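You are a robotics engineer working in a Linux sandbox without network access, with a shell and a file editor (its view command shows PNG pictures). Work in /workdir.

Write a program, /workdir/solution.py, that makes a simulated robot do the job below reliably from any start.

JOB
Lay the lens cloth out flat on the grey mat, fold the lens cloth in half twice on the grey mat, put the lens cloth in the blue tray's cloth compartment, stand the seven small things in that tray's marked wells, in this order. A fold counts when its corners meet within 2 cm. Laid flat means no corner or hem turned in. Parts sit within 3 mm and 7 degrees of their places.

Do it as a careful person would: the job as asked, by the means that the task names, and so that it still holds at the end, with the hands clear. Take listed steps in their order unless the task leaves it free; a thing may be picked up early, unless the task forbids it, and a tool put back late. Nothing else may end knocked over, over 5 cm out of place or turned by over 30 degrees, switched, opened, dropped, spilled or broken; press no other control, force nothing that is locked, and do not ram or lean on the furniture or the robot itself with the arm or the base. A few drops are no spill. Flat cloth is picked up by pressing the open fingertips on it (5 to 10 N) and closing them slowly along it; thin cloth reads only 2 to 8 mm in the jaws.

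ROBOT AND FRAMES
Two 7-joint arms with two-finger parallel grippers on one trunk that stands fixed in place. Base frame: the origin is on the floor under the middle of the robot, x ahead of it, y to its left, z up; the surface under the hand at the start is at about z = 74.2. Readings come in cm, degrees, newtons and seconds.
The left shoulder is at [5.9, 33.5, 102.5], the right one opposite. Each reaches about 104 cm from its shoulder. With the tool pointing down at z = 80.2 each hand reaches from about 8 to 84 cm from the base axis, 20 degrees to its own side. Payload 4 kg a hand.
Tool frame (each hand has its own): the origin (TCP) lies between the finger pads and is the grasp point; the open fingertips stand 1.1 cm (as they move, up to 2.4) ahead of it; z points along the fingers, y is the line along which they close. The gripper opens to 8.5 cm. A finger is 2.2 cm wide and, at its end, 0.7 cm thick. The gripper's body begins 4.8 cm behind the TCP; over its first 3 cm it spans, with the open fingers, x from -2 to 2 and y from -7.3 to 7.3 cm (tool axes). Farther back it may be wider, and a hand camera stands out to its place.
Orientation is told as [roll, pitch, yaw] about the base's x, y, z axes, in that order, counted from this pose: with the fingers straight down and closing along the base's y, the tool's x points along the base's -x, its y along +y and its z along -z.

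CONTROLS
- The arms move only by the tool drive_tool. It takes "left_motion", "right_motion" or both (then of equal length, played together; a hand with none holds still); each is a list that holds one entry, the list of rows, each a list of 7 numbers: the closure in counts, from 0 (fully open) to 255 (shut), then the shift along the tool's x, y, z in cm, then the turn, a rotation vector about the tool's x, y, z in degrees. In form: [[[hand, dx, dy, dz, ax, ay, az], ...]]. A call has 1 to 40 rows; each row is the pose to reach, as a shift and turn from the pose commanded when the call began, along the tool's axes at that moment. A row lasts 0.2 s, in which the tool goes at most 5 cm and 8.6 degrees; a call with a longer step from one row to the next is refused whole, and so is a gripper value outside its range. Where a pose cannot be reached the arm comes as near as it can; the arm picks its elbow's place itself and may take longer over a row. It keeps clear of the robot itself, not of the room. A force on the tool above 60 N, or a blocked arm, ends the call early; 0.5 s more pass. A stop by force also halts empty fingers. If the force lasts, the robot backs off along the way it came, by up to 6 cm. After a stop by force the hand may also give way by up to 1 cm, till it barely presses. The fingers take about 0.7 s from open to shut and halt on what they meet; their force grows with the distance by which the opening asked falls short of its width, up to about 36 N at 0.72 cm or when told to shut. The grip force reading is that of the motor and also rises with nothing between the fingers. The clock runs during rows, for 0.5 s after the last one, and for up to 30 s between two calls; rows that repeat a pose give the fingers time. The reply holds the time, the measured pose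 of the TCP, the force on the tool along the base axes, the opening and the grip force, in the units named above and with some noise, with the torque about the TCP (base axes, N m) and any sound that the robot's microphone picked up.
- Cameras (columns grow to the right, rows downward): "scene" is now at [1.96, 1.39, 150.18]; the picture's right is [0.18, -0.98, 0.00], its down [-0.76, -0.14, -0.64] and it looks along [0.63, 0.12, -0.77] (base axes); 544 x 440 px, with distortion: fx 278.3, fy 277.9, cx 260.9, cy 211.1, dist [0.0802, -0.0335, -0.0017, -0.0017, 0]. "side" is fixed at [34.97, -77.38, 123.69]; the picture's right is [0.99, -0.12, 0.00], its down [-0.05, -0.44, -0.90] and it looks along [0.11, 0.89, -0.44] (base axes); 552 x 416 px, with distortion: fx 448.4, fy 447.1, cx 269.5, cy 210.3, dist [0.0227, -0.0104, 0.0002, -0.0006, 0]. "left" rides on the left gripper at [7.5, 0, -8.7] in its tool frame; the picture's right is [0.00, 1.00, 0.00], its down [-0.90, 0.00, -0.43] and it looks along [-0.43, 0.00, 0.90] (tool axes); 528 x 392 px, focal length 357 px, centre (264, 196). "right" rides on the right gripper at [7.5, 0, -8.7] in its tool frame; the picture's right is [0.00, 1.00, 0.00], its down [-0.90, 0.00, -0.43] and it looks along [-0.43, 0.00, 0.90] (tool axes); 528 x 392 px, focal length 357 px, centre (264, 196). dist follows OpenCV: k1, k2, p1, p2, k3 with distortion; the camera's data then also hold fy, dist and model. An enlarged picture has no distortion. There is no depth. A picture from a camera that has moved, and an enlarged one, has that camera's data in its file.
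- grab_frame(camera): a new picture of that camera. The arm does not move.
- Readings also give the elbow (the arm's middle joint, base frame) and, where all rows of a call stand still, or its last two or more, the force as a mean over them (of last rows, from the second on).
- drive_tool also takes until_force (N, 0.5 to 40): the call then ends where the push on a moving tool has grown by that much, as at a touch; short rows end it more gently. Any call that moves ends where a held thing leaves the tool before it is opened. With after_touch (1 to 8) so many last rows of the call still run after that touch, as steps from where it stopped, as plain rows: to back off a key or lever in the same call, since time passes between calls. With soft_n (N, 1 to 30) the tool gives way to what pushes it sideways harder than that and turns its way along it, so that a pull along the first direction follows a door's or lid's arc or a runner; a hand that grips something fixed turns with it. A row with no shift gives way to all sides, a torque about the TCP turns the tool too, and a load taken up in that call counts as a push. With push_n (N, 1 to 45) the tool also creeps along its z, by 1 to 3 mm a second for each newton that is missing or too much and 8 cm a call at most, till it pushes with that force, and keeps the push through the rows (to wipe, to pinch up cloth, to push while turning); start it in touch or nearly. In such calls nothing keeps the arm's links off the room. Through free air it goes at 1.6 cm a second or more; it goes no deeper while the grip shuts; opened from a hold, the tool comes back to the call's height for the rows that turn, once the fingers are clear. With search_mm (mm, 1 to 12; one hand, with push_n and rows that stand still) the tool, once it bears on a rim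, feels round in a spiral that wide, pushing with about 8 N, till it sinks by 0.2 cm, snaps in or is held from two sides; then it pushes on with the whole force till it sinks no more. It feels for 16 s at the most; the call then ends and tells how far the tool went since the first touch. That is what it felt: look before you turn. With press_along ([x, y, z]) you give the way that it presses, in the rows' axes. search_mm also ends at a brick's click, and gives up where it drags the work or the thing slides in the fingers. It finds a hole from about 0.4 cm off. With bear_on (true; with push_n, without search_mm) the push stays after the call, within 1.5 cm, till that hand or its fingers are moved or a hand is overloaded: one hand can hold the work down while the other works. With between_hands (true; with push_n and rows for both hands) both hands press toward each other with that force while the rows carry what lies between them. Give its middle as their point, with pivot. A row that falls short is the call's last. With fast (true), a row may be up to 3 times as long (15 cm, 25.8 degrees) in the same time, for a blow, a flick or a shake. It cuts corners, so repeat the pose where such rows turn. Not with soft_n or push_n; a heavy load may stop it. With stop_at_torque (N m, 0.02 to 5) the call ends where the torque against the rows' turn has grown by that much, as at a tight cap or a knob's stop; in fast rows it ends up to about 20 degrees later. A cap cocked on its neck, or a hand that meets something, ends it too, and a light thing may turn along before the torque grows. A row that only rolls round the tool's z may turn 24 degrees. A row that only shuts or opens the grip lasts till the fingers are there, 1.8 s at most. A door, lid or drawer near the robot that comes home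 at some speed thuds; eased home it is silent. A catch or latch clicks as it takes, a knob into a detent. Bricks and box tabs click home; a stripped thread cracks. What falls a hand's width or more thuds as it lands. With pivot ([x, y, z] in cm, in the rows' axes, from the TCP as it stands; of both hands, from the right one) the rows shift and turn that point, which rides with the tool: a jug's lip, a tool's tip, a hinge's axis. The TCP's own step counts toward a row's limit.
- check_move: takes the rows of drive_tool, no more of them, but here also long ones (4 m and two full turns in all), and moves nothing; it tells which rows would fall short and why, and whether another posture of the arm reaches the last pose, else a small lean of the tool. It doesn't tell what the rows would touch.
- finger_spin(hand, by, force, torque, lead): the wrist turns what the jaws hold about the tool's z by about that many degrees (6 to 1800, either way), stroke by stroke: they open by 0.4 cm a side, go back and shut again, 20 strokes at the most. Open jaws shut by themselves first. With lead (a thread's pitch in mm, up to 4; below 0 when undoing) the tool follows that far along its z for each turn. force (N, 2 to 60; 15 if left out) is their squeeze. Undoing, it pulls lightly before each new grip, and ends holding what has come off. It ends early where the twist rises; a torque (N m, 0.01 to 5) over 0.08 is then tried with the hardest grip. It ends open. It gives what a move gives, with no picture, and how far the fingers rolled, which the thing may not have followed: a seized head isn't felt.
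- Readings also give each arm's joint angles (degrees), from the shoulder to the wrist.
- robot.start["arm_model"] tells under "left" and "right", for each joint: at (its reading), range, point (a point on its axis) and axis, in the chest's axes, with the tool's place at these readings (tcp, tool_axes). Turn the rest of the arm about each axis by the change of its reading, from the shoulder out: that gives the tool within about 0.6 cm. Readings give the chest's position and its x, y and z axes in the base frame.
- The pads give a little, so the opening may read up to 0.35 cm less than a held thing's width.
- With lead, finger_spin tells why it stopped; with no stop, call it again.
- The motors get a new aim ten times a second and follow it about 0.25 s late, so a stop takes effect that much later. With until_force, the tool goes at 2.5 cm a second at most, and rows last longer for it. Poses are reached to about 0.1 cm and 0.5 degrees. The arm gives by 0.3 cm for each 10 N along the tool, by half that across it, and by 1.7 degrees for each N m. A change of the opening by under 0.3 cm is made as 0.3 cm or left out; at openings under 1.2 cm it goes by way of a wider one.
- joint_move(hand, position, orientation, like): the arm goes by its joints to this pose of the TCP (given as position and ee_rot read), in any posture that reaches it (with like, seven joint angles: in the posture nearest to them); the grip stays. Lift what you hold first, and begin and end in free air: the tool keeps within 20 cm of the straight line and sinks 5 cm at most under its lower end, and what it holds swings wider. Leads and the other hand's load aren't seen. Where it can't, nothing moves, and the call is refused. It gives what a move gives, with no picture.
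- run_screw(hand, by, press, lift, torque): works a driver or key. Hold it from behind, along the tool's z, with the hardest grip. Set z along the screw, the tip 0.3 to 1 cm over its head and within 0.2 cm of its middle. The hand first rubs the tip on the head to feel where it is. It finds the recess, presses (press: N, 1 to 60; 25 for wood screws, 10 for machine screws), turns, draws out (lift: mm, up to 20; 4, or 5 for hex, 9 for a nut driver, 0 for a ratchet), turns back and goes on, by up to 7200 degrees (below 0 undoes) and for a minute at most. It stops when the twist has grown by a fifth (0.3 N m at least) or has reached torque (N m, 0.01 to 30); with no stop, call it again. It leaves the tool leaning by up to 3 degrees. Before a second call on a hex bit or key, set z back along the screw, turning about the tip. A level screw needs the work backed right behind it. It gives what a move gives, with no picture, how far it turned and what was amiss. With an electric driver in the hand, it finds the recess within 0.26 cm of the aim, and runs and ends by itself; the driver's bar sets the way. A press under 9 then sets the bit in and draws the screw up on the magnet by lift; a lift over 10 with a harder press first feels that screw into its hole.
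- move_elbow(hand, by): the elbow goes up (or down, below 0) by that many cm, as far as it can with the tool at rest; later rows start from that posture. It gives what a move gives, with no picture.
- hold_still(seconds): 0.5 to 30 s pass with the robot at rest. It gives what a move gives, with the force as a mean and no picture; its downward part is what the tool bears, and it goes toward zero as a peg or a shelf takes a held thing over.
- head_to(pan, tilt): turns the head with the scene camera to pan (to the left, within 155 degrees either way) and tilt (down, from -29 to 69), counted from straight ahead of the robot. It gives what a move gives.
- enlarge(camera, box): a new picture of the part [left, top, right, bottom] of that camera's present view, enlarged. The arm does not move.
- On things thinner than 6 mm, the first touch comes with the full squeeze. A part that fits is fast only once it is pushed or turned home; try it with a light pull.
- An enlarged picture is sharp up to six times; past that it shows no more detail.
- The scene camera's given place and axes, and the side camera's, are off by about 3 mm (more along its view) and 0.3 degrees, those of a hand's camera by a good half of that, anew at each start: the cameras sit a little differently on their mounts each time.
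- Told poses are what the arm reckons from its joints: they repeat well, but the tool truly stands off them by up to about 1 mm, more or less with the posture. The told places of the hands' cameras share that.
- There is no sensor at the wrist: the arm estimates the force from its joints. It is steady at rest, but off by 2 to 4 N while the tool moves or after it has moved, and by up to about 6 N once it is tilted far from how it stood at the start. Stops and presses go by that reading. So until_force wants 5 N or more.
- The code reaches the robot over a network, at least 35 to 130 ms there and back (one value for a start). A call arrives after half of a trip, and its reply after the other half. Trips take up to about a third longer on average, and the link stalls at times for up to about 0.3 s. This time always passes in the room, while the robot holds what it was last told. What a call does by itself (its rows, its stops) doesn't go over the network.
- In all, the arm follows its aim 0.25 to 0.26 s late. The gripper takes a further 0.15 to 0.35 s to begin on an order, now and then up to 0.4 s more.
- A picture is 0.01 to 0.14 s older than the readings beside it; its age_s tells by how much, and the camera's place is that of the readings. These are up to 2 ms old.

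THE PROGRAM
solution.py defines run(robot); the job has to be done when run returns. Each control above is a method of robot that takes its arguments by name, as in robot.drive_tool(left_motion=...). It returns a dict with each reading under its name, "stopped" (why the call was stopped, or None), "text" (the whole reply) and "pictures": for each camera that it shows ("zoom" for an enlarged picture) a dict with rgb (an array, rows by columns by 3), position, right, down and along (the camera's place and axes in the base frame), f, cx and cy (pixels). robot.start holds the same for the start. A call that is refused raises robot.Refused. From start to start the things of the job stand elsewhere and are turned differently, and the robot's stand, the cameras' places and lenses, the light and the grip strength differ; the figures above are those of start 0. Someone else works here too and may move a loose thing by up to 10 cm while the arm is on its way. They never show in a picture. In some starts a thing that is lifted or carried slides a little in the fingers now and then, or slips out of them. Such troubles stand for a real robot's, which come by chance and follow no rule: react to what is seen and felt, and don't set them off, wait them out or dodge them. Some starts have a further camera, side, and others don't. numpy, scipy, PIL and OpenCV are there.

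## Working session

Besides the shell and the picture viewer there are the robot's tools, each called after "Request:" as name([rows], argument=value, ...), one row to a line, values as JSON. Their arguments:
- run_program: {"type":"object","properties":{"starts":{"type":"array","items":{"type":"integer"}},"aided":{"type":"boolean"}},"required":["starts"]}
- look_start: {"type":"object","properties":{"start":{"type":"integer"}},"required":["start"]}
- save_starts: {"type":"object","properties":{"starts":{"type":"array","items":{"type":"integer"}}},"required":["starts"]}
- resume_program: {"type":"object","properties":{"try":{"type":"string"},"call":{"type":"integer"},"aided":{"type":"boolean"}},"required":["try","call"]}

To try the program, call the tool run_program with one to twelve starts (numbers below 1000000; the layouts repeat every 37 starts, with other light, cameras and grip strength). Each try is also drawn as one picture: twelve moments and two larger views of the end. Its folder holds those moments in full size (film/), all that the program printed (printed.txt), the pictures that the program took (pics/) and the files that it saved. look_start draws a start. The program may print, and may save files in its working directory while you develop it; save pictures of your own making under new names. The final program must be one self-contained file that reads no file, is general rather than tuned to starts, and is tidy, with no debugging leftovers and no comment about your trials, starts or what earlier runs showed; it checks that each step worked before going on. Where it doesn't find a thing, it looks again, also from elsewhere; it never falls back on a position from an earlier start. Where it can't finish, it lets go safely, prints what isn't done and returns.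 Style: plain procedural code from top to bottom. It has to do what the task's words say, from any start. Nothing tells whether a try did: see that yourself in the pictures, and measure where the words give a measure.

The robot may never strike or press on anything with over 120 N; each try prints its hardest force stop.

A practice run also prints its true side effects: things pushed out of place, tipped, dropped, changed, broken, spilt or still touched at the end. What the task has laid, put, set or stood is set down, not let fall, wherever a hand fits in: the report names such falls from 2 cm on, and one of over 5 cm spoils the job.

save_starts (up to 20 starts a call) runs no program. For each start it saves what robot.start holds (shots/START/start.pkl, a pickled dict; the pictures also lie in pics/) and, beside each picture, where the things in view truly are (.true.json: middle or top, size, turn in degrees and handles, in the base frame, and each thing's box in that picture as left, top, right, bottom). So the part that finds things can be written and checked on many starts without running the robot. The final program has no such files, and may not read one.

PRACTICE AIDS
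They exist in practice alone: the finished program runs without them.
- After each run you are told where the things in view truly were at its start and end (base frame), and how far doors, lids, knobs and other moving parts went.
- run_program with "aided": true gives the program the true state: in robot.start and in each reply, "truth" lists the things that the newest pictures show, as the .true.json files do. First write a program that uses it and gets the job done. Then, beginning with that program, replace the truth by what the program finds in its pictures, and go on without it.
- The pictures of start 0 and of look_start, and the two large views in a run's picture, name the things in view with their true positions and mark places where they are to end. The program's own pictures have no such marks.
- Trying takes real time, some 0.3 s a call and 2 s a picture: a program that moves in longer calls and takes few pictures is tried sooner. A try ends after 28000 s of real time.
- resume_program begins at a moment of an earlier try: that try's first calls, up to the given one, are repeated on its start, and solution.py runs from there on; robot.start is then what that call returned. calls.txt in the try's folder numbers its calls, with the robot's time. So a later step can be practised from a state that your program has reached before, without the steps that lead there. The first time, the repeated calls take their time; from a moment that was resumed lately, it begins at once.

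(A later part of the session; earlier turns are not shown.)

```bash
cd /workdir; cat dev/base.py dev/cam.py dev/bench.py
```

```text
import itertools
import math
import re

import cv2
import numpy as np
from scipy import ndimage, optimize
from scipy.spatial.transform import Rotation as Rot

HANDS = ("left", "right")
CAMERAS = ("left", "right", "scene")
OTHER = {"left": "right", "right": "left"}
SIDE = {"left": 1, "right": -1}
SHOULDER = {"left": np.array([6.0, 33.0, 102.5]), "right": np.array([6.0, -33.0, 102.5])}
UPPER_ARM, FOREARM, WRIST_TO_TCP = 42.08, 31.43, 30.95
ARM_SPAN = (25.0, 71.0)
WRIST_SWING = 160.0
FULL_OPENING = 8.53
TABLE_TOP = 74.0
MAT_TOP = 74.2
MAT_HALF = 19.0
WHITE_OVER_MAT = np.array([2.22, 2.14, 1.99])
CLOTH_SIDE = 30.0
CELL = 0.2
PINCH_OPENING = 5.5
UP = np.array([0.0, 0.0, 1.0])
S = {}


# ---------------------------------------------------------------- geometry

def vec(*parts):
    return np.concatenate([np.ravel(p) for p in parts]).astype(float)


def norm(v):
    return float(np.linalg.norm(v))


def unit(v):
    return np.asarray(v, float) / (norm(v) + 1e-12)


def heading(v):
    return math.degrees(math.atan2(v[1], v[0]))


def toward(degrees):
    return vec(math.cos(math.radians(degrees)), math.sin(math.radians(degrees)))


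def left_of(v):
    return vec(-v[1], v[0])


def wrap(degrees, period=360.0):
    return (degrees + period / 2) % period - period / 2


def tool_axes(yaw, lean=(0.0, 0.0)):
    """Tool axes for a yaw and a lean (a level vector in degrees: where the fingers point)."""
    tilt = Rot.from_rotvec([lean[1], -lean[0], 0.0], degrees=True)
    return (tilt * Rot.from_euler("z", yaw, degrees=True)).as_matrix() @ np.diag([-1.0, 1.0, -1.0])


def angle_between(a, b):
    return math.degrees(math.acos(np.clip((np.trace(a.T @ b) - 1) / 2, -1, 1)))


# ---------------------------------------------------------------- arms

def note(reply):
    S["now"] = reply
    return reply


def pos(hand):
    return vec(S["now"][hand + "_position"])


def axes(hand):
    return Rot.from_euler("xyz", S["now"][hand + "_ee_rot"], degrees=True).as_matrix() @ tool_axes(0)


def width(hand):
    return S["now"][hand + "_grip_width"]


def bearing(hand, p):
    return heading(p[:2] - SHOULDER[hand][:2])


def attitude(hand):
    """Present yaw (unwound as the wrist joint stands) and lean."""
    R = axes(hand)
    lean = unit(R[:2, 2]) * math.degrees(math.acos(np.clip(-R[2, 2], -1, 1)))
    yaw = heading(-(tool_axes(0) @ tool_axes(0, lean).T @ R)[:, 0])
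    wrist = S["now"][hand + "_joint angles"][6]
    expected = bearing(hand, pos(hand)) - 180 + (wrist if hand == "right" else -wrist)
    return expected + wrap(yaw - expected), lean


def wrist_yaw(hand, p, yaw):
    """The same yaw, unwound into the wrist's range at p."""
    middle = bearing(hand, p) - 180
    return middle + wrap(yaw - middle)


def swing(hand, p, yaw):
    """How far the wrist is turned from the middle of its range."""
    return yaw - bearing(hand, p) + 180


def wrist_place(p, lean):
    a = math.radians(norm(lean))
    return p - WRIST_TO_TCP * vec(math.sin(a) * unit(lean), -math.cos(a))


def arm_points(hand, p, lean):
    """Points along the forearm and the hand, with the elbow up."""
    wrist = wrist_place(p, lean_to_reach(hand, p, lean))
    out, span = unit(wrist - SHOULDER[hand]), norm(wrist - SHOULDER[hand])
    along = (UPPER_ARM ** 2 - FOREARM ** 2 + span ** 2) / (2 * span)
    elbow = SHOULDER[hand] + along * out + math.sqrt(max(UPPER_ARM ** 2 - along ** 2, 0)) * unit(UP - out[2] * out)
    return np.r_[np.linspace(elbow, wrist, 8), np.linspace(wrist, 0.75 * p + 0.25 * wrist, 8)]


def arms_apart(plans):
    """The least distance between the two arms' middle lines at their planned places on the bench."""
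    a, b = (arm_points(h, vec(plans[h]["xy"], 76.5), plans[h]["lean"]) for h in HANDS)
    return np.linalg.norm(a[:, None] - b, axis=-1).min()


def overreach(hand, p, lean):
    """By how much the wrist would be too far from the shoulder (above 0) or too near it (below 0)."""
    span = norm(wrist_place(p, lean) - SHOULDER[hand])
    return span - np.clip(span, *ARM_SPAN)


def lean_to_reach(hand, p, lean=(0.0, 0.0)):
    """The lean, with as much more of it to or from the shoulder as the arm needs to get to p."""
    lean = vec(lean)
    sign = np.sign(overreach(hand, p, lean))
    if not sign:
        return lean
    out, least, most = sign * toward(bearing(hand, p)), 0.0, max(80 - norm(lean), 1.0)
    for _ in range(11):
        more = (least + most) / 2
        least, most = (more, most) if sign * overreach(hand, p, lean + more * out) > 0 else (least, more)
    return lean + most * out


def counts(opening):
    return float(np.clip(255 * (1 - opening / FULL_OPENING), 0, 255))


def play(paths, **options):
    """Plays rows given per hand as (position, axes, opening) in the base frame."""
    first, total = 0, len(next(iter(paths.values())))
    while first < total:
        gap = max(max(norm(path[first][0] - pos(h)) / 4.7, angle_between(path[first][1], axes(h)) / 8.2)
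                  for h, path in paths.items())
        lead = min(int(gap), 20)
        motions = {}
        for hand, path in paths.items():
            p0, R0 = pos(hand), axes(hand)
            rows = [vec(counts(g), R0.T @ (p - p0), Rot.from_matrix(R0.T @ R).as_rotvec(degrees=True))
                    for p, R, g in path[first:first + 40 - lead]]
            rows = [vec(rows[0][0], rows[0][1:] * (k + 1) / (lead + 1)) for k in range(lead)] + rows
            motions[hand + "_motion"] = [[row.tolist() for row in rows]]
            S["opening"][hand] = FULL_OPENING * (1 - rows[-1][0] / 255)
        stopped = note(S["robot"].drive_tool(**motions, **options))["stopped"] or ""
        if stopped and "left the tool" not in stopped:
            return stopped
        row = re.search(r"row (\d+)", stopped)
        first += max(int(row.group(1)) - lead, 1) if row else 40 - lead
    return None


def move(routes, step=4.5, turn=7.8, rest=0, **options):
    """Moves hands together through waypoints: dicts with any of p, yaw, lean, opening, step."""
    at = {h: dict(zip(("yaw", "lean"), attitude(h)), p=pos(h), opening=S["opening"][h]) for h in routes}
    paths = {h: [] for h in routes}

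    def between(h, a, b, t):
        p = a["p"] + t * (b["p"] - a["p"])
        lean = lean_to_reach(h, p, a["lean"] + t * (b["lean"] - a["lean"]))
        return p, tool_axes(a["yaw"] + t * (b["yaw"] - a["yaw"]), lean), b["opening"]

    for ways in zip(*routes.values()):
        to = {h: {**at[h], "step": step, **way} for h, way in zip(routes, ways)}
        ts = np.linspace(0, 1, 41)
        effort = np.zeros(40)
        for h in routes:
            to[h]["p"], to[h]["lean"] = vec(to[h]["p"]), vec(to[h]["lean"])
            poses = [between(h, at[h], to[h], t) for t in ts]
            effort = np.maximum(effort, [max(norm(b[0] - a[0]) / to[h]["step"], angle_between(a[1], b[1]) / turn, 1e-6)
                                         for a, b in zip(poses, poses[1:])])
        done = vec(0, np.cumsum(effort))
        for t in np.interp(np.linspace(0, done[-1], math.ceil(done[-1]) + 1)[1:], done, ts):
            for h in routes:
                paths[h].append(between(h, at[h], to[h], t))
        at = to
    return play({h: path + [path[-1]] * rest for h, path in paths.items()}, **options)


def go(hand, *ways, **options):
    return move({hand: ways}, **options)


def begin(robot):
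    S.update(robot=robot, now=robot.start, opening={h: FULL_OPENING for h in HANDS},
             mount={camera: np.zeros(6) for camera in CAMERAS}, white={camera: 200.0 for camera in CAMERAS})


def settle_posture(hand, p, yaw):
    """Goes by the joints to an upright, elbow-up posture."""
    side = 1 if hand == "right" else -1
    b = bearing(hand, p)
    like = [side * b, 20, 0, 85, 0, 75, side * wrap(yaw - b + 180)]
    note(S["robot"].joint_move(hand=hand, position=p.tolist(), orientation=[0, 0, wrap(yaw)], like=like))


def tip_ahead(opening):
    """How far the fingertips stand ahead of the TCP."""
    return 2.4 - 5.7 * (0.9945 - math.sqrt(1 - (opening / 11.4 - 0.1045) ** 2))


def gripper_gap(p, R, opening, balls):
    """The least gap between the gripper at a pose and balls given as rows of x, y, z, radius."""
    if not len(balls):
        return 99.0
    half = opening / 2
    boxes = np.array([[-1.1, 1.1, half + 0.8, -2.0, 2.4], [-1.9, 1.9, min(half + 3.2, 7.3), -4.8, -1.5],
                      [-2.0, 2.0, 7.3, -7.8, -4.8], [-4.5, 4.5, 4.5, -35.0, -7.8], [0.0, 9.2, 2.5, -11.0, -7.0]])
    x, y, z = ((balls[:, :3] - p) @ R).T[:, :, None]
    outside = np.maximum([np.maximum(boxes[:, 0] - x, x - boxes[:, 1]), abs(y) - boxes[:, 2],
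                          np.maximum(boxes[:, 3] - z, z - boxes[:, 4])], 0)
    return float((np.linalg.norm(outside, axis=0) - balls[:, 3:]).min())


# ---------------------------------------------------------------- cameras

def lens(pic):
    K = np.array([[pic["f"], 0, pic["cx"]], [0, pic.get("fy", pic["f"]), pic["cy"]], [0, 0, 1.0]])
    return K, np.asarray(pic.get("dist", np.zeros(5)), float)


def frame_of(pic):
    return np.array([pic["right"], pic["down"], pic["along"]], float)


def project(pic, points):
    """Pixel places (column, row) of points in the base frame."""
    q = (np.asarray(points, float) - pic["position"]) @ frame_of(pic).T
    depth = np.maximum(q[..., 2], 1e-3)
    x, y = q[..., 0] / depth, q[..., 1] / depth
    K, (k1, k2, p1, p2, k3) = lens(pic)
    r2 = np.minimum(x * x + y * y, 2.0)
    radial = 1 + r2 * (k1 + r2 * (k2 + r2 * k3))
    x, y = x * radial + 2 * p1 * x * y + p2 * (r2 + 2 * x * x), y * radial + p1 * (r2 + 2 * y * y) + 2 * p2 * x * y
    return np.stack([K[0, 0] * x + K[0, 2] - 0.5, K[1, 1] * y + K[1, 2] - 0.5], -1)


def rays(pic, pixels):
    pixels = np.asarray(pixels, float)
    flat = cv2.undistortPoints(pixels.reshape(-1, 1, 2) + 0.5, *lens(pic)).reshape(-1, 2)
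    d = np.c_[flat, np.ones(len(flat))] @ frame_of(pic)
    return (d / np.linalg.norm(d, axis=1, keepdims=True)).reshape(pixels.shape[:-1] + (3,))


def on_level(pic, pixels, z):
    """Where the pixels' rays meet the height z."""
    d = rays(pic, pixels)
    return (pic["position"] + d * (z - pic["position"][2]) / np.minimum(d[..., 2:], -1e-3))[..., :2]


def level_grid(centre, half, z, cell):
    """Points of a level square, laid out as seen from above with x up and y to the left."""
    steps = np.arange(half, -half - cell / 2, -cell)
    x, y = np.meshgrid(centre[0] + steps, centre[1] + steps, indexing="ij")
    return np.stack([x, y, np.full_like(x, z)], -1)


def sample(pic, image, points, outside=0):
    uv = project(pic, points).astype(np.float32)
    return cv2.remap(image, uv[..., 0], uv[..., 1], cv2.INTER_LINEAR, borderValue=outside)


def remounted(pic, mount):
    """The picture with its camera shifted (cm) and turned (degrees) along the camera's own axes."""
    frame = frame_of(pic)
    right, down, along = Rot.from_rotvec(mount[3:], degrees=True).as_matrix().T @ frame
    return {**pic, "position": pic["position"] + mount[:3] @ frame, "right": right, "down": down, "along": along}


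def corrected(pic, camera):
    """The picture with its camera's true place and with "tone": its colours as shares of the table's white."""
    return {**remounted(pic, S["mount"][camera]), "tone": (pic["rgb"] / S["white"][camera]).astype(np.float32)}


def photo(camera):
    return corrected(S["robot"].grab_frame(camera=camera)["pictures"][camera], camera)


def zoom(camera, pic, points):
    """An enlarged picture that holds the given points; pic is the camera's present whole view."""
    size = vec(pic["rgb"].shape[1::-1])
    uv = project(pic, np.reshape(points, (-1, 3)))
    half = min(max(np.ptp(uv, axis=0) / size), 1.0) * size / 2
    middle = np.clip((uv.min(0) + uv.max(0)) / 2, half, size - half)
    reply = S["robot"].enlarge(camera=camera, box=vec(middle - half, middle + half).tolist())
    return corrected(reply["pictures"]["zoom"], camera)


def pinkness(pic):
    r, g, b = np.moveaxis(cv2.GaussianBlur(pic["tone"], (0, 0), 0.8), -1, 0)
    return np.minimum((r - g) / 0.34, (b - g) / 0.11) / (r + 0.05)


def largest(mask):
    """The largest connected part of a mask, without its specks."""
    labels, count = ndimage.label(ndimage.binary_opening(mask, np.ones((2, 2))))
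    return labels == 1 + np.argmax(np.bincount(labels.ravel(), minlength=2)[1:])


# ---------------------------------------------------------------- the bench

def on_bench(x, y):
    """Base place of a point given from the mat's middle: x away from the robot, y to its left."""
    return S["mat"] + x * toward(S["yaw"]) + y * toward(S["yaw"] + 90)


def from_bench(p):
    d = np.asarray(p)[..., :2] - S["mat"]
    return np.stack([d @ toward(S["yaw"]), d @ toward(S["yaw"] + 90)], -1)


def rough_mat(pic):
    """Middle and turn of the dark square within a light border, or None."""
    grid = level_grid((50, -15), 80, MAT_TOP, 0.5)
    rgb = sample(pic, pic["rgb"], grid).astype(np.float32)
    white = np.percentile(rgb.min(-1), 95)
    light = (rgb.min(-1) > 0.65 * white).astype(np.float32)
    grey = ((rgb.max(-1) < 0.6 * white) & (rgb.min(-1) > 0.6 * rgb.max(-1))).astype(np.float32)
    offsets = level_grid((0, 0), 31, 0, 0.5)[..., :2]
    best = (0.0, None, None)
    for yaw in range(-45, 45, 3):
        out = np.maximum(abs(offsets @ toward(yaw)), abs(offsets @ toward(yaw + 90))) - MAT_HALF
        inside, border = (out < -0.5).astype(np.float32), ((out > 0.5) & (out < 2.5)).astype(np.float32)
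        score = cv2.filter2D(grey, -1, inside / inside.sum()) * cv2.filter2D(light, -1, border / border.sum())
        if score.max() > best[0]:
            best = (score.max(), grid[np.unravel_index(score.argmax(), score.shape)][:2], yaw)
    return best[1:] if best[0] > 0.4 else None


def mat_edges(pic, middle, yaw, span):
    """Points on the mat's edges in a picture, with each one's side (0 to 3)."""
    light = pic["rgb"].astype(np.float32).min(-1)
    across = np.linspace(-span, span, 61)
    points, sides = [], []
    for side in range(4):
        out = toward(yaw + 90 * side)
        for along in np.arange(-18, 18.1, 0.5):
            line = middle + along * left_of(out) + (MAT_HALF + across[:, None]) * out
            profile = sample(pic, light, np.c_[line, np.full(61, MAT_TOP)][None], np.nan)[0]
            dark, bright = profile[:6].mean(), profile[-6:].mean()
            if bright > 1.8 * dark and np.ptp(profile) < 1.25 * (bright - dark):
                share = np.clip((profile - dark) / (bright - dark), 0, 1).mean()
                points.append(middle + along * left_of(out) + (MAT_HALF + span * (1 - 2 * share)) * out)
                sides.append(side)
    return np.reshape(points, (-1, 2)), np.array(sides)


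def edge_misses(points, sides, middle, yaw):
    turn = np.radians(yaw + 90 * sides)
    return ((points - middle) * np.c_[np.cos(turn), np.sin(turn)]).sum(1) - MAT_HALF


def fit_mat(pic, middle, yaw):
    for span in (2.0, 1.0):
        points, sides = mat_edges(pic, middle, yaw, span)
        if len(points) < 80:
            return None
        fit = optimize.least_squares(lambda v: edge_misses(points, sides, v[:2], v[2]), vec(middle, yaw),
                                     loss="soft_l1", f_scale=0.1).x
        middle, yaw = fit[:2], fit[2]
    return middle, yaw


def within_reach(hand, xy, nearest, farthest):
    d = xy - SHOULDER[hand][:2]
    return SHOULDER[hand][:2] + unit(d) * np.clip(norm(d), nearest, farthest)


def parking(hand):
    return vec(within_reach(hand, on_bench(0, 48 * SIDE[hand]), 36, 56), 108)


def park(*hands):
    """Takes hands up and out of the scene camera's view of the work."""
    routes = {}
    for h in hands or S["hands"]:
        p = parking(h)
        routes[h] = [dict(p=vec(pos(h)[:2], max(pos(h)[2], 96))),
                     dict(p=p, yaw=bearing(h, p) - 180 + 60 * SIDE[h], lean=(0, 0))]
    if move(routes):
        for h in 2 * list(routes):
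            go(h, dict(p=vec(within_reach(h, pos(h)[:2], 30, norm(pos(h) - SHOULDER[h]) - 12), pos(h)[2] + 4)))
            go(h, routes[h][1])


def turn_head(xy):
    d = vec(xy) - photo("scene")["position"][:2]
    note(S["robot"].head_to(pan=heading(d), tilt=min(math.degrees(math.atan2(76, norm(d))), 68)))
    S["scene"] = photo("scene")


def hand_view(hand, target, height, yaw):
    """A picture of the target from the hand's camera, that high above it."""
    p = vec(target[:2] + (7.5 - 0.27 * height) * toward(yaw), target[2] + height - 8.7)
    go(hand, dict(p=p, yaw=wrist_yaw(hand, p, yaw), lean=(0, 0), opening=FULL_OPENING), rest=2)
    return photo(hand)


def find_bench():
    """Finds the mat, clears the view and corrects all cameras on the mat's edges."""
    for aim in (None, (50, 0), (40, -40), (40, 40)):
        if aim:
            turn_head(aim)
        found = rough_mat(photo("scene"))
        if found:
            break
    else:
        return False
    S["mat"], turn = found
    S["yaw"] = heading(S["mat"]) + wrap(turn - heading(S["mat"]), 90)
    S["hands"] = [h for h in HANDS if norm(S["mat"] - SHOULDER[h][:2]) < 88]
    for h in S["hands"]:
        settle_posture(h, parking(h), bearing(h, parking(h)) - 180 + 60 * SIDE[h])
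    turn_head(on_bench(0, 8))
    found = rough_mat(S["scene"])
    found = found and fit_mat(S["scene"], *found)
    if not found:
        return False
    S["mat"], S["yaw"] = found[0], S["yaw"] + wrap(found[1] - S["yaw"], 90)
    views = [("scene", zoom("scene", S["scene"], level_grid(S["mat"], 23, MAT_TOP, 23)))]
    for h in S["hands"]:
        corner = min((on_bench(x, 15 * SIDE[h]) for x in (-15, 15)),
                     key=lambda c: abs(norm(c - SHOULDER[h][:2]) - 46))
        go(h, dict(p=vec(corner, 102)))
        for height, turn in zip((36, 30, 36, 30) if h == "left" else (36, 20, 20, 20, 20), (-90, 0, 90, 130, -130)):
            views.append((h, hand_view(h, vec(corner, MAT_TOP), height, bearing(h, corner) - 180 + turn)))
        park(h)
    calibrate(views)
    S["scene"] = photo("scene")
    return True


def calibrate(views):
    for camera, pic in views[::-1]:
        tones = sample(pic, pic["rgb"].astype(np.float32), level_grid(S["mat"], 17, MAT_TOP, 0.5), (np.nan,) * 3)
        S["white"][camera] = np.nanmedian(tones, axis=(0, 1)) * WHITE_OVER_MAT
    spread = np.tile([0.2, 0.2, 0.3, 0.2, 0.2, 0.2], 3)
    for span in (2.0, 0.8):
        seen = []
        for camera, pic in views:
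            fixed = remounted(pic, S["mount"][camera])
            points, sides = mat_edges(fixed, S["mat"], S["yaw"], span)
            if len(points):
                seen.append((CAMERAS.index(camera), pic, project(fixed, np.c_[points, [MAT_TOP] * len(points)]), sides))

        def misses(v):
            mounts = v[3:].reshape(3, 6)
            return vec(*[edge_misses(on_level(remounted(pic, mounts[k]), uv, MAT_TOP), sides, v[:2], v[2])
                         for k, pic, uv, sides in seen], 0.08 * v[3:] / spread)

        fit = optimize.least_squares(misses, vec(S["mat"], S["yaw"], *S["mount"].values()), loss="cauchy",
                                     f_scale=0.08 * span).x
        S.update(mat=fit[:2], yaw=fit[2], mount=dict(zip(CAMERAS, fit[3:].reshape(3, 6))))
```

```bash
cd /workdir; cat dev/cloth.py
```

```text
# ---------------------------------------------------------------- the cloth: seeing it

def see_cloth():
    """The cloth from above: a mask, its points, its outline and its share of the open size; None if unseen."""
    park()
    for aim in ((0, 8), (0, 40), (0, -30), (0, 8)):
        S["scene"] = photo("scene")
        grid = level_grid(on_bench(5, 0), 65, MAT_TOP, 0.5)
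        mask = largest(sample(S["scene"], pinkness(S["scene"]), grid) > 0.5)
        if mask.sum() > 200:
            break
        turn_head(on_bench(*aim))
    else:
        return None
    low, high = grid[mask].min(0), grid[mask].max(0)
    grid = level_grid((low + high) / 2, max(high - low) / 2 + 4, MAT_TOP + 0.2, CELL)
    pic = zoom("scene", S["scene"], [vec(x, y, MAT_TOP) for x in (low[0] - 3, high[0] + 3)
                                     for y in (low[1] - 3, high[1] + 3)])
    mask = ndimage.binary_fill_holes(largest(sample(pic, pinkness(pic), grid) > 0.5))
    edge = max(cv2.findContours(mask.astype(np.uint8), cv2.RETR_EXTERNAL, cv2.CHAIN_APPROX_NONE)[0], key=len)[:, 0]
    points = grid[mask][:, :2]
    inner = ndimage.binary_erosion(mask, iterations=2).astype(np.float32)
    light = np.log(sample(pic, pic["tone"].sum(-1), grid) + 0.02)
    light = cv2.GaussianBlur(light * inner, (0, 0), 1.5) / (cv2.GaussianBlur(inner, (0, 0), 1.5) + 1e-6)
    relief = 100 * np.maximum(np.hypot(*np.gradient(light)) / CELL * inner - 0.05, 0)
    return dict(pic=pic, mask=mask, grid=grid, points=points, outline=grid[edge[:, 1], edge[:, 0], :2],
                relief=relief[mask], middle=points.mean(0), share=len(points) * CELL ** 2 / CLOTH_SIDE ** 2)


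def cloth_tips(cloth):
    """Tips of the outline: their place, the direction into the cloth, their angle and how creased they look."""
    outline, points, tips = cloth["outline"], cloth["points"], []
    near = [points[np.linalg.norm(points - p, axis=1) < 4.5] for p in outline]
    angles = np.array([len(n) for n in near]) * CELL ** 2 / (math.pi * 4.5 ** 2) * 360
    for k in np.argsort(angles):
        if angles[k] < 140 and all(norm(outline[k] - t["p"]) > 6 for t in tips):
            creased = cloth["relief"][np.linalg.norm(points - outline[k], axis=1) < 8].mean()
            tips.append(dict(p=outline[k], inward=unit(near[k].mean(0) - outline[k]), angle=angles[k], creased=creased))
    return tips


def frame_round(cloth):
    """The corners of the least rectangle round the cloth, keyed by their signs along the bench's x and y."""
    corners = cv2.boxPoints(cv2.minAreaRect(cloth["outline"].astype(np.float32))).astype(float)
    local = from_bench(corners)
    local -= local.mean(0)
    first = np.argmax(local.sum(1))
    order = np.argsort([(heading(q) - heading(local[first]) + 1) % 360 for q in local])
    return dict(zip(((1, 1), (-1, 1), (-1, -1), (1, -1)), corners[order]))


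def corner_gaps(cloth):
    return {k: np.linalg.norm(cloth["outline"] - c, axis=1).min() for k, c in frame_round(cloth).items()}


def frame_size(cloth):
    c = frame_round(cloth)
    return vec(norm(c[1, 1] - c[-1, 1]), norm(c[1, 1] - c[1, -1]))


def side_middle(frame, side):
    return np.mean([c for k, c in frame.items() if np.dot(k, side) > 0], axis=0)


def side_flaws(cloth, side):
    """How creased the cloth looks along one side, and how much is missing at that side's corners."""
    frame = frame_round(cloth)
    middle = side_middle(frame, side)
    strip = (middle - cloth["points"]) @ unit(middle - cloth["middle"]) < 6
    return cloth["relief"][strip].mean() + sum(gap for k, gap in corner_gaps(cloth).items() if np.dot(k, side) > 0)


def is_flat(cloth):
    return cloth["share"] > 0.945 and min(frame_size(cloth)) > 29.1 and max(corner_gaps(cloth).values()) < 1.3


# ---------------------------------------------------------------- the cloth: handling it

def press_height(opening, lean):
    """The TCP's height when the fingertips rest on the cloth."""
    a = math.radians(norm(lean))
    return MAT_TOP + 0.13 + tip_ahead(opening) * math.cos(a) + 1.0 * math.sin(a)


def plan_pinch(hand, xy, closing, partner=None, turn=0.0, aside=0.0):
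    """A pose to pinch at xy, closing near the given heading, with the wrist tilted aside from the partner hand."""
    p, plans = vec(xy, 76.5), []
    for off in (0, 15, -15, 30, -30, 45, -45, 60, -60, 75, -75, 90):
        for flip in (0, 180):
            yaw = wrist_yaw(hand, p, closing + off - 90 + flip)
            wanted = aside and aside * toward(yaw) @ unit(partner - xy)
            leans = [a * toward(yaw) for a in sorted(range(-40, 41, 2), key=lambda a: abs(a - wanted))]
            lean = next((a for a in leans if not overreach(hand, p + 2 * UP, a)), None)
            if lean is None or abs(swing(hand, p, yaw)) > WRIST_SWING:
                continue
            cost = abs(off) + 1.5 * norm(lean - wanted * toward(yaw)) + aside + max(abs(swing(hand, p, yaw + turn)) - 135, 0)
            cost += 200 * max(1 - gripper_gap(p, tool_axes(yaw, lean), PINCH_OPENING, obstacles()), 0)
            cost += 100 * max(-21.3 - from_bench(xy)[0], 0)
            if partner is not None and toward(yaw) @ unit(partner - xy) < -0.3:
                cost += 30 + 10 * max(27 - norm(partner - xy), 0)
            plans.append(dict(xy=xy, yaw=yaw, lean=lean, cost=cost))
    return min(plans, key=lambda plan: plan["cost"], default=dict(cost=1e4))


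def hover(plans, opening):
    """Brings the hands from above to just over their planned places."""
    move({h: [dict(p=vec(pos(h)[:2], max(pos(h)[2], 92))),
              dict(p=vec(plan["xy"], 92), yaw=plan["yaw"], lean=plan["lean"], opening=opening)]
          for h, plan in plans.items()})
    move({h: [dict(p=vec(plan["xy"], 78.5), lean=plan["lean"])] for h, plan in plans.items()}, rest=1)


def pinch(plans, opening=PINCH_OPENING):
    """Presses the open fingertips on the cloth, shuts them and lifts a little; tells which hands hold it."""
    hover(plans, opening)
    move({h: [dict(p=vec(plan["xy"], press_height(opening, plan["lean"]) + 0.1), step=1)] for h, plan in plans.items()})
    play({h: [(pos(h), axes(h), g) for g in (opening,) * 4 + (0,)] for h in plans}, push_n=8)
    move({h: [dict(p=pos(h) + 3 * UP, step=1.5)] for h in plans}, rest=2)
    return holding(plans)


def holding(hands):
    return [h for h in hands if width(h) > 0.06]


def let_go(hands):
    """Lowers the hands to the mat, opens them and lifts them clear."""
    move({h: [dict(p=vec(pos(h)[:2], 77.5), step=2)] for h in hands})
    move({h: [dict(opening=4)] for h in hands}, rest=3)
    move({h: [dict(p=pos(h) + 10 * UP, step=3)] for h in hands})


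def easy_yaw(hand, p, yaw):
    """The nearest yaw that the wrist can keep at p."""
    turned = swing(hand, p, yaw)
    return yaw - turned + np.clip(turned, -WRIST_SWING, WRIST_SWING)


def lay(ends, way, path):
    """Lays the hanging cloth down along way; path holds (distance short of each hand's end, height) pairs."""
    def stop(h, back, z):
        p = vec(ends[h] - back * way, z)
        return dict(p=p, step=2.5, lean=(0, 0), yaw=easy_yaw(h, p, attitude(h)[0]))

    move({h: [stop(h, *path[0])] for h in ends}, rest=3)
    move({h: [stop(h, *point) for point in path[1:]] for h in ends})
    let_go(ends)


def lay_with_one(hand):
    """Lifts the cloth right off the bench with one hand and draws it out slantwise over the mat."""
    here = from_bench(pos(hand))
    stops = [vec(on_bench(here[0] + 2, here[1] - 4 * np.sign(here[1])), 88), vec(on_bench(0.7 * here[0], 0), 106)]
    go(hand, *[dict(p=p, step=3, lean=(0, 0), yaw=easy_yaw(hand, p, attitude(hand)[0])) for p in stops])
    way = toward(S["yaw"] + 50)
    lay({hand: S["mat"] + 17 * way}, way, ((42, 118), (40, 110), (31, 99), (19, 88), (8, 80), (0, 77.5)))
    return -way


def lay_with_two(plans, turn, way, end):
    """Lifts the cloth by two pinches, swings them square to the bench, stretches it and lays it down."""
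    middle, line = (pos("left") + pos("right"))[:2] / 2, (pos("left") - pos("right"))[:2]
    span, across = norm(line) - 1, toward(S["yaw"] + 90)
    routes = {h: [] for h in HANDS}
    for t in np.linspace(0, 1, 6):
        for h in HANDS:
            xy = middle + t * (S["mat"] - middle) + SIDE[h] * span / 2 * toward(heading(line) + t * turn)
            p = vec(xy, 97 + 11 * min(2 * t, 1))
            routes[h].append(dict(p=p, step=3, lean=(0, 0), yaw=easy_yaw(h, p, plans[h]["yaw"] + t * turn)))
    move(routes, rest=2)
    if len(holding(HANDS)) == 2:
        move({h: [dict(p=vec(S["mat"] + SIDE[h] * min(span + 12, 35) / 2 * across, 108), step=0.5)] for h in HANDS},
             until_force=5)
        span = norm(pos("left") - pos("right")) - 0.6
    ends = {h: on_bench(way * end, SIDE[h] * min(span, 32) / 2) for h in HANDS}
    lay(ends, way * toward(S["yaw"]), ((38, 105), (36, 100), (27, 92), (16, 84), (7, 79), (0, 77.5)))
    return -way * toward(S["yaw"])


def plan_press(hand, xy, partner, shift):
    """A pose to press shut fingertips on the cloth at xy and to draw them along by shift."""
    places = [vec(xy, 76.7), vec(xy + shift, 76.7)]

    def cost(yaw):
        gap = min(gripper_gap(p, tool_axes(yaw, lean_to_reach(hand, p)), 0, obstacles()) for p in places)
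        turned = max(abs(swing(hand, p, yaw)) for p in places)
        return abs(wrap(yaw - heading(partner - xy))) + 200 * max(1 - gap, 0) + 9 * max(turned - 150, 0)

    yaw = min((wrist_yaw(hand, places[0], heading(partner - xy) + off) for off in range(-90, 91, 30)), key=cost)
    lean = max((lean_to_reach(hand, p + 2 * UP) for p in places), key=norm)
    return dict(xy=xy - 2.4 * np.radians(lean), yaw=yaw, lean=lean, shift=shift, cost=cost(yaw) + 2 * norm(lean))


def drag(spots, shifts):
    """Presses both hands' shut fingertips on the cloth and draws it along the mat."""
    options = [{h: plan_press(h, spots[k], spots[1 - k], shifts[k]) for k, h in enumerate(pair)}
               for pair in (HANDS, HANDS[::-1])]
    plans = min(options, key=lambda plans: sum(p["cost"] for p in plans.values()) + 30 * max(21 - arms_apart(plans), 0))
    hover(plans, 0)
    for h in HANDS:
        go(h, dict(p=pos(h) - 4 * UP, step=0.5), until_force=5)
    move({h: [dict(p=pos(h) - 0.1 * UP), dict(p=pos(h) + vec(plan["shift"], -0.1), step=1)] for h, plan in plans.items()})
    move({h: [dict(p=pos(h) + 10 * UP)] for h in HANDS})


def drag_side(cloth, side, least):
    """Draws one side (a sign along the bench's x or y) outward to its place on the mat, and by least at any rate."""
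    frame = frame_round(cloth)
    keys = [k for k in frame if np.dot(k, side) > 0]
    spots = [spot_inside(cloth, frame[k], 1.2) for k in keys]
    out = np.mean([from_bench(frame[k]) @ side for k in keys])
    reach = min(max(CLOTH_SIDE / 2, out + least), MAT_HALF + (2 if side[0] else 1))
    goals = [on_bench(*(reach * vec(side) + (CLOTH_SIDE / 2 + 0.2) * (vec(k) - side))) for k in keys]
    shifts = [goal - frame[k] for k, goal in zip(keys, goals)]
    line = unit(spots[0] - spots[1])
    sideways = (shifts[0] + shifts[1]) / 2 @ line
    drag(spots, [s - (sideways - np.clip(sideways, -0.3 * least, 0.3 * least)) * line for s in shifts])


def spot_inside(cloth, corner, margin):
    """The point nearest to corner that lies that far inside the outline."""
    inner = cloth["grid"][ndimage.distance_transform_edt(cloth["mask"]) * CELL > margin][:, :2]
    return inner[np.argmin(np.linalg.norm(inner - corner, axis=1))]


# ---------------------------------------------------------------- the cloth: laying it out flat

def plan_two(cloth, trailing, attempt):
    """The best two tips to take, one of them on the side that trailed: the ends of a hem if one shows."""
    pairs, options = list(itertools.permutations(cloth_tips(cloth), 2)), []
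    last = (cloth["outline"] @ trailing).max()
    widest = max(pairs, key=lambda pair: norm(pair[0]["p"] - pair[1]["p"]), default=())
    diagonal = [t["p"] for t in widest if norm(widest[0]["p"] - widest[1]["p"]) > 34]
    for a, b in pairs:
        line = a["p"] - b["p"]
        length, turn = norm(line), wrap(S["yaw"] + 90 - heading(line))
        behind = sorted(last - t["p"] @ trailing for t in (a, b))
        if length < 20 or abs(turn) > 105 or behind[0] > (5 if cloth["share"] < 0.6 else 40):
            continue
        body = left_of(unit(line)) * np.sign((cloth["middle"] - a["p"]) @ left_of(line))
        hem = ((cloth["outline"] - a["p"]) @ body).min() > (-5 if diagonal else -3.3) and length < 33.5
        grips = {}
        for h, tip in (("left", a), ("right", b)):
            xy = tip["p"] + (3.1, 3.7, 2.7)[attempt % 3] * tip["inward"]
            closing = heading(body) + (0, 0, 90)[attempt % 3] + (0 if hem else 45)
            apex = all(norm(tip["p"] - p) > 9 for p in diagonal) if diagonal else last - tip["p"] @ trailing < 5
            if hem and apex and (0.36 if diagonal else 0.42) < cloth["share"] < 0.58 and tip["angle"] > 68 and length > 23.5:
                xy, closing = xy + 5 * tip["inward"], heading(tip["inward"]) + 90
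            elif hem and cloth["share"] > 0.6 and (length < 27.5 or tip["creased"] > 4):
                xy = xy + 2 * body
            grips[h] = (xy, closing)
        for aside in (0, 20):
            plans = {h: plan_pinch(h, *grips[h], grips[OTHER[h]][0], turn, aside) for h in HANDS}
            cost = sum(plan["cost"] for plan in plans.values()) / 8
            if cost < 30 and arms_apart(plans) > 16.5 and norm(grips["left"][0] - grips["right"][0]) > 14:
                cost += sum(t["angle"] / 25 + min(t["creased"], 12) / 3 for t in (a, b)) + abs(turn) / 20
                cost += behind[0] / 2 + behind[1] / 4 + (1.5 * abs(length - 30) - 25 if hem else abs(length - 33))
                way = -1 if hem and toward(heading(body) + turn) @ toward(S["yaw"]) > 0 else 1
                end = 17 if hem else np.clip(60 - norm(S["mat"]), 4, 12)
                options.append(dict(plans=plans, turn=turn, way=way, end=end, cost=cost))
                break
    return min(options, key=lambda option: option["cost"], default=None)


def plan_one(cloth, pull, attempt):
    """A hand and a pinch near the end of the cloth that lies farthest along pull."""
    options = []
    for tip in cloth_tips(cloth):
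        for inset in (3.2, 4.5, 6.5):
            xy = tip["p"] + (inset + attempt % 3 * 0.6) * tip["inward"]
            for h in S["hands"]:
                plan = plan_pinch(h, xy, heading(tip["inward"]) + (45, -45, 90)[attempt % 3])
                cost = plan["cost"] / 8 + inset - (tip["p"] - cloth["middle"]) @ pull + tip["angle"] / 20
                options.append((cost + norm(xy - SHOULDER[h][:2]) / 10, h, plan))
    return min(options, key=lambda option: option[0])[1:]


def is_in_place(cloth):
    frame = frame_round(cloth)
    turn = wrap(heading(frame[1, 1] - frame[-1, 1]) - S["yaw"])
    return abs(turn) < 6 and abs(from_bench(np.array(list(frame.values())))).max() < MAT_HALF - 0.8


def smooth_out(cloth, trailing):
    """Draws a nearly open cloth away from its flawed sides, which rolls out what is tucked under them."""
    tried, ahead = [], trailing @ toward(S["yaw"])
    for _ in range(8):
        short, off = CLOTH_SIDE - 0.3 - frame_size(cloth), from_bench(cloth["middle"])
        if is_flat(cloth) and is_in_place(cloth):
            break
        options = []
        for side in ((1, 0), (-1, 0), (0, 1), (0, -1)):
            missing, flaws = max(np.abs(side) @ short, 0), side_flaws(cloth, -vec(side))
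            if is_flat(cloth):
                options.append((-off @ side, side, 1.0))
            elif side not in tried and (missing > 0.5 or max(corner_gaps(cloth).values()) > 1.3 and flaws > 2.5):
                if missing < 2 or flaws > 2.5 or side[0] * ahead > 0 or side[1]:
                    options.append((2 * missing + min(flaws, 6) / 2 + 2 * side[0] * ahead, side, 2 * missing + 3))
        if not options:
            break
        _, side, length = max(options)
        before = cloth["share"]
        drag_side(cloth, vec(side), length)
        cloth = see_cloth()
        if cloth is None or cloth["share"] < 0.68:
            break
        tried, ahead = [side] + (tried if cloth["share"] < before + 0.015 else []), ahead * (not side[0])
    return cloth


def lay_flat(trailing):
    """Works the cloth open until it lies flat and square on the mat; gives its last view, or None."""
    best, attempt, missed = 0.0, 0, False
    for _ in range(24):
        cloth = see_cloth()
        if cloth and cloth["share"] > 0.68 and max(frame_size(cloth)) < 33 and not missed:
            cloth = smooth_out(cloth, trailing)
        if cloth is None or is_flat(cloth) and is_in_place(cloth):
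            return cloth
        attempt, best = (0, cloth["share"]) if cloth["share"] > best + 0.02 else (attempt + 1, best)
        on_mat = abs(from_bench(cloth["middle"])[1]) < 15
        two = on_mat and plan_two(cloth, trailing, attempt)
        pull = trailing if on_mat else unit(S["mat"] - cloth["middle"])
        plans = two["plans"] if two else dict([plan_one(cloth, pull, attempt)])
        missed = len(pinch(plans)) < len(plans)
        if missed:
            let_go(plans)
        else:
            trailing = lay_with_two(plans, two["turn"], two["way"], two["end"]) if two else lay_with_one(*plans)
    return None
```

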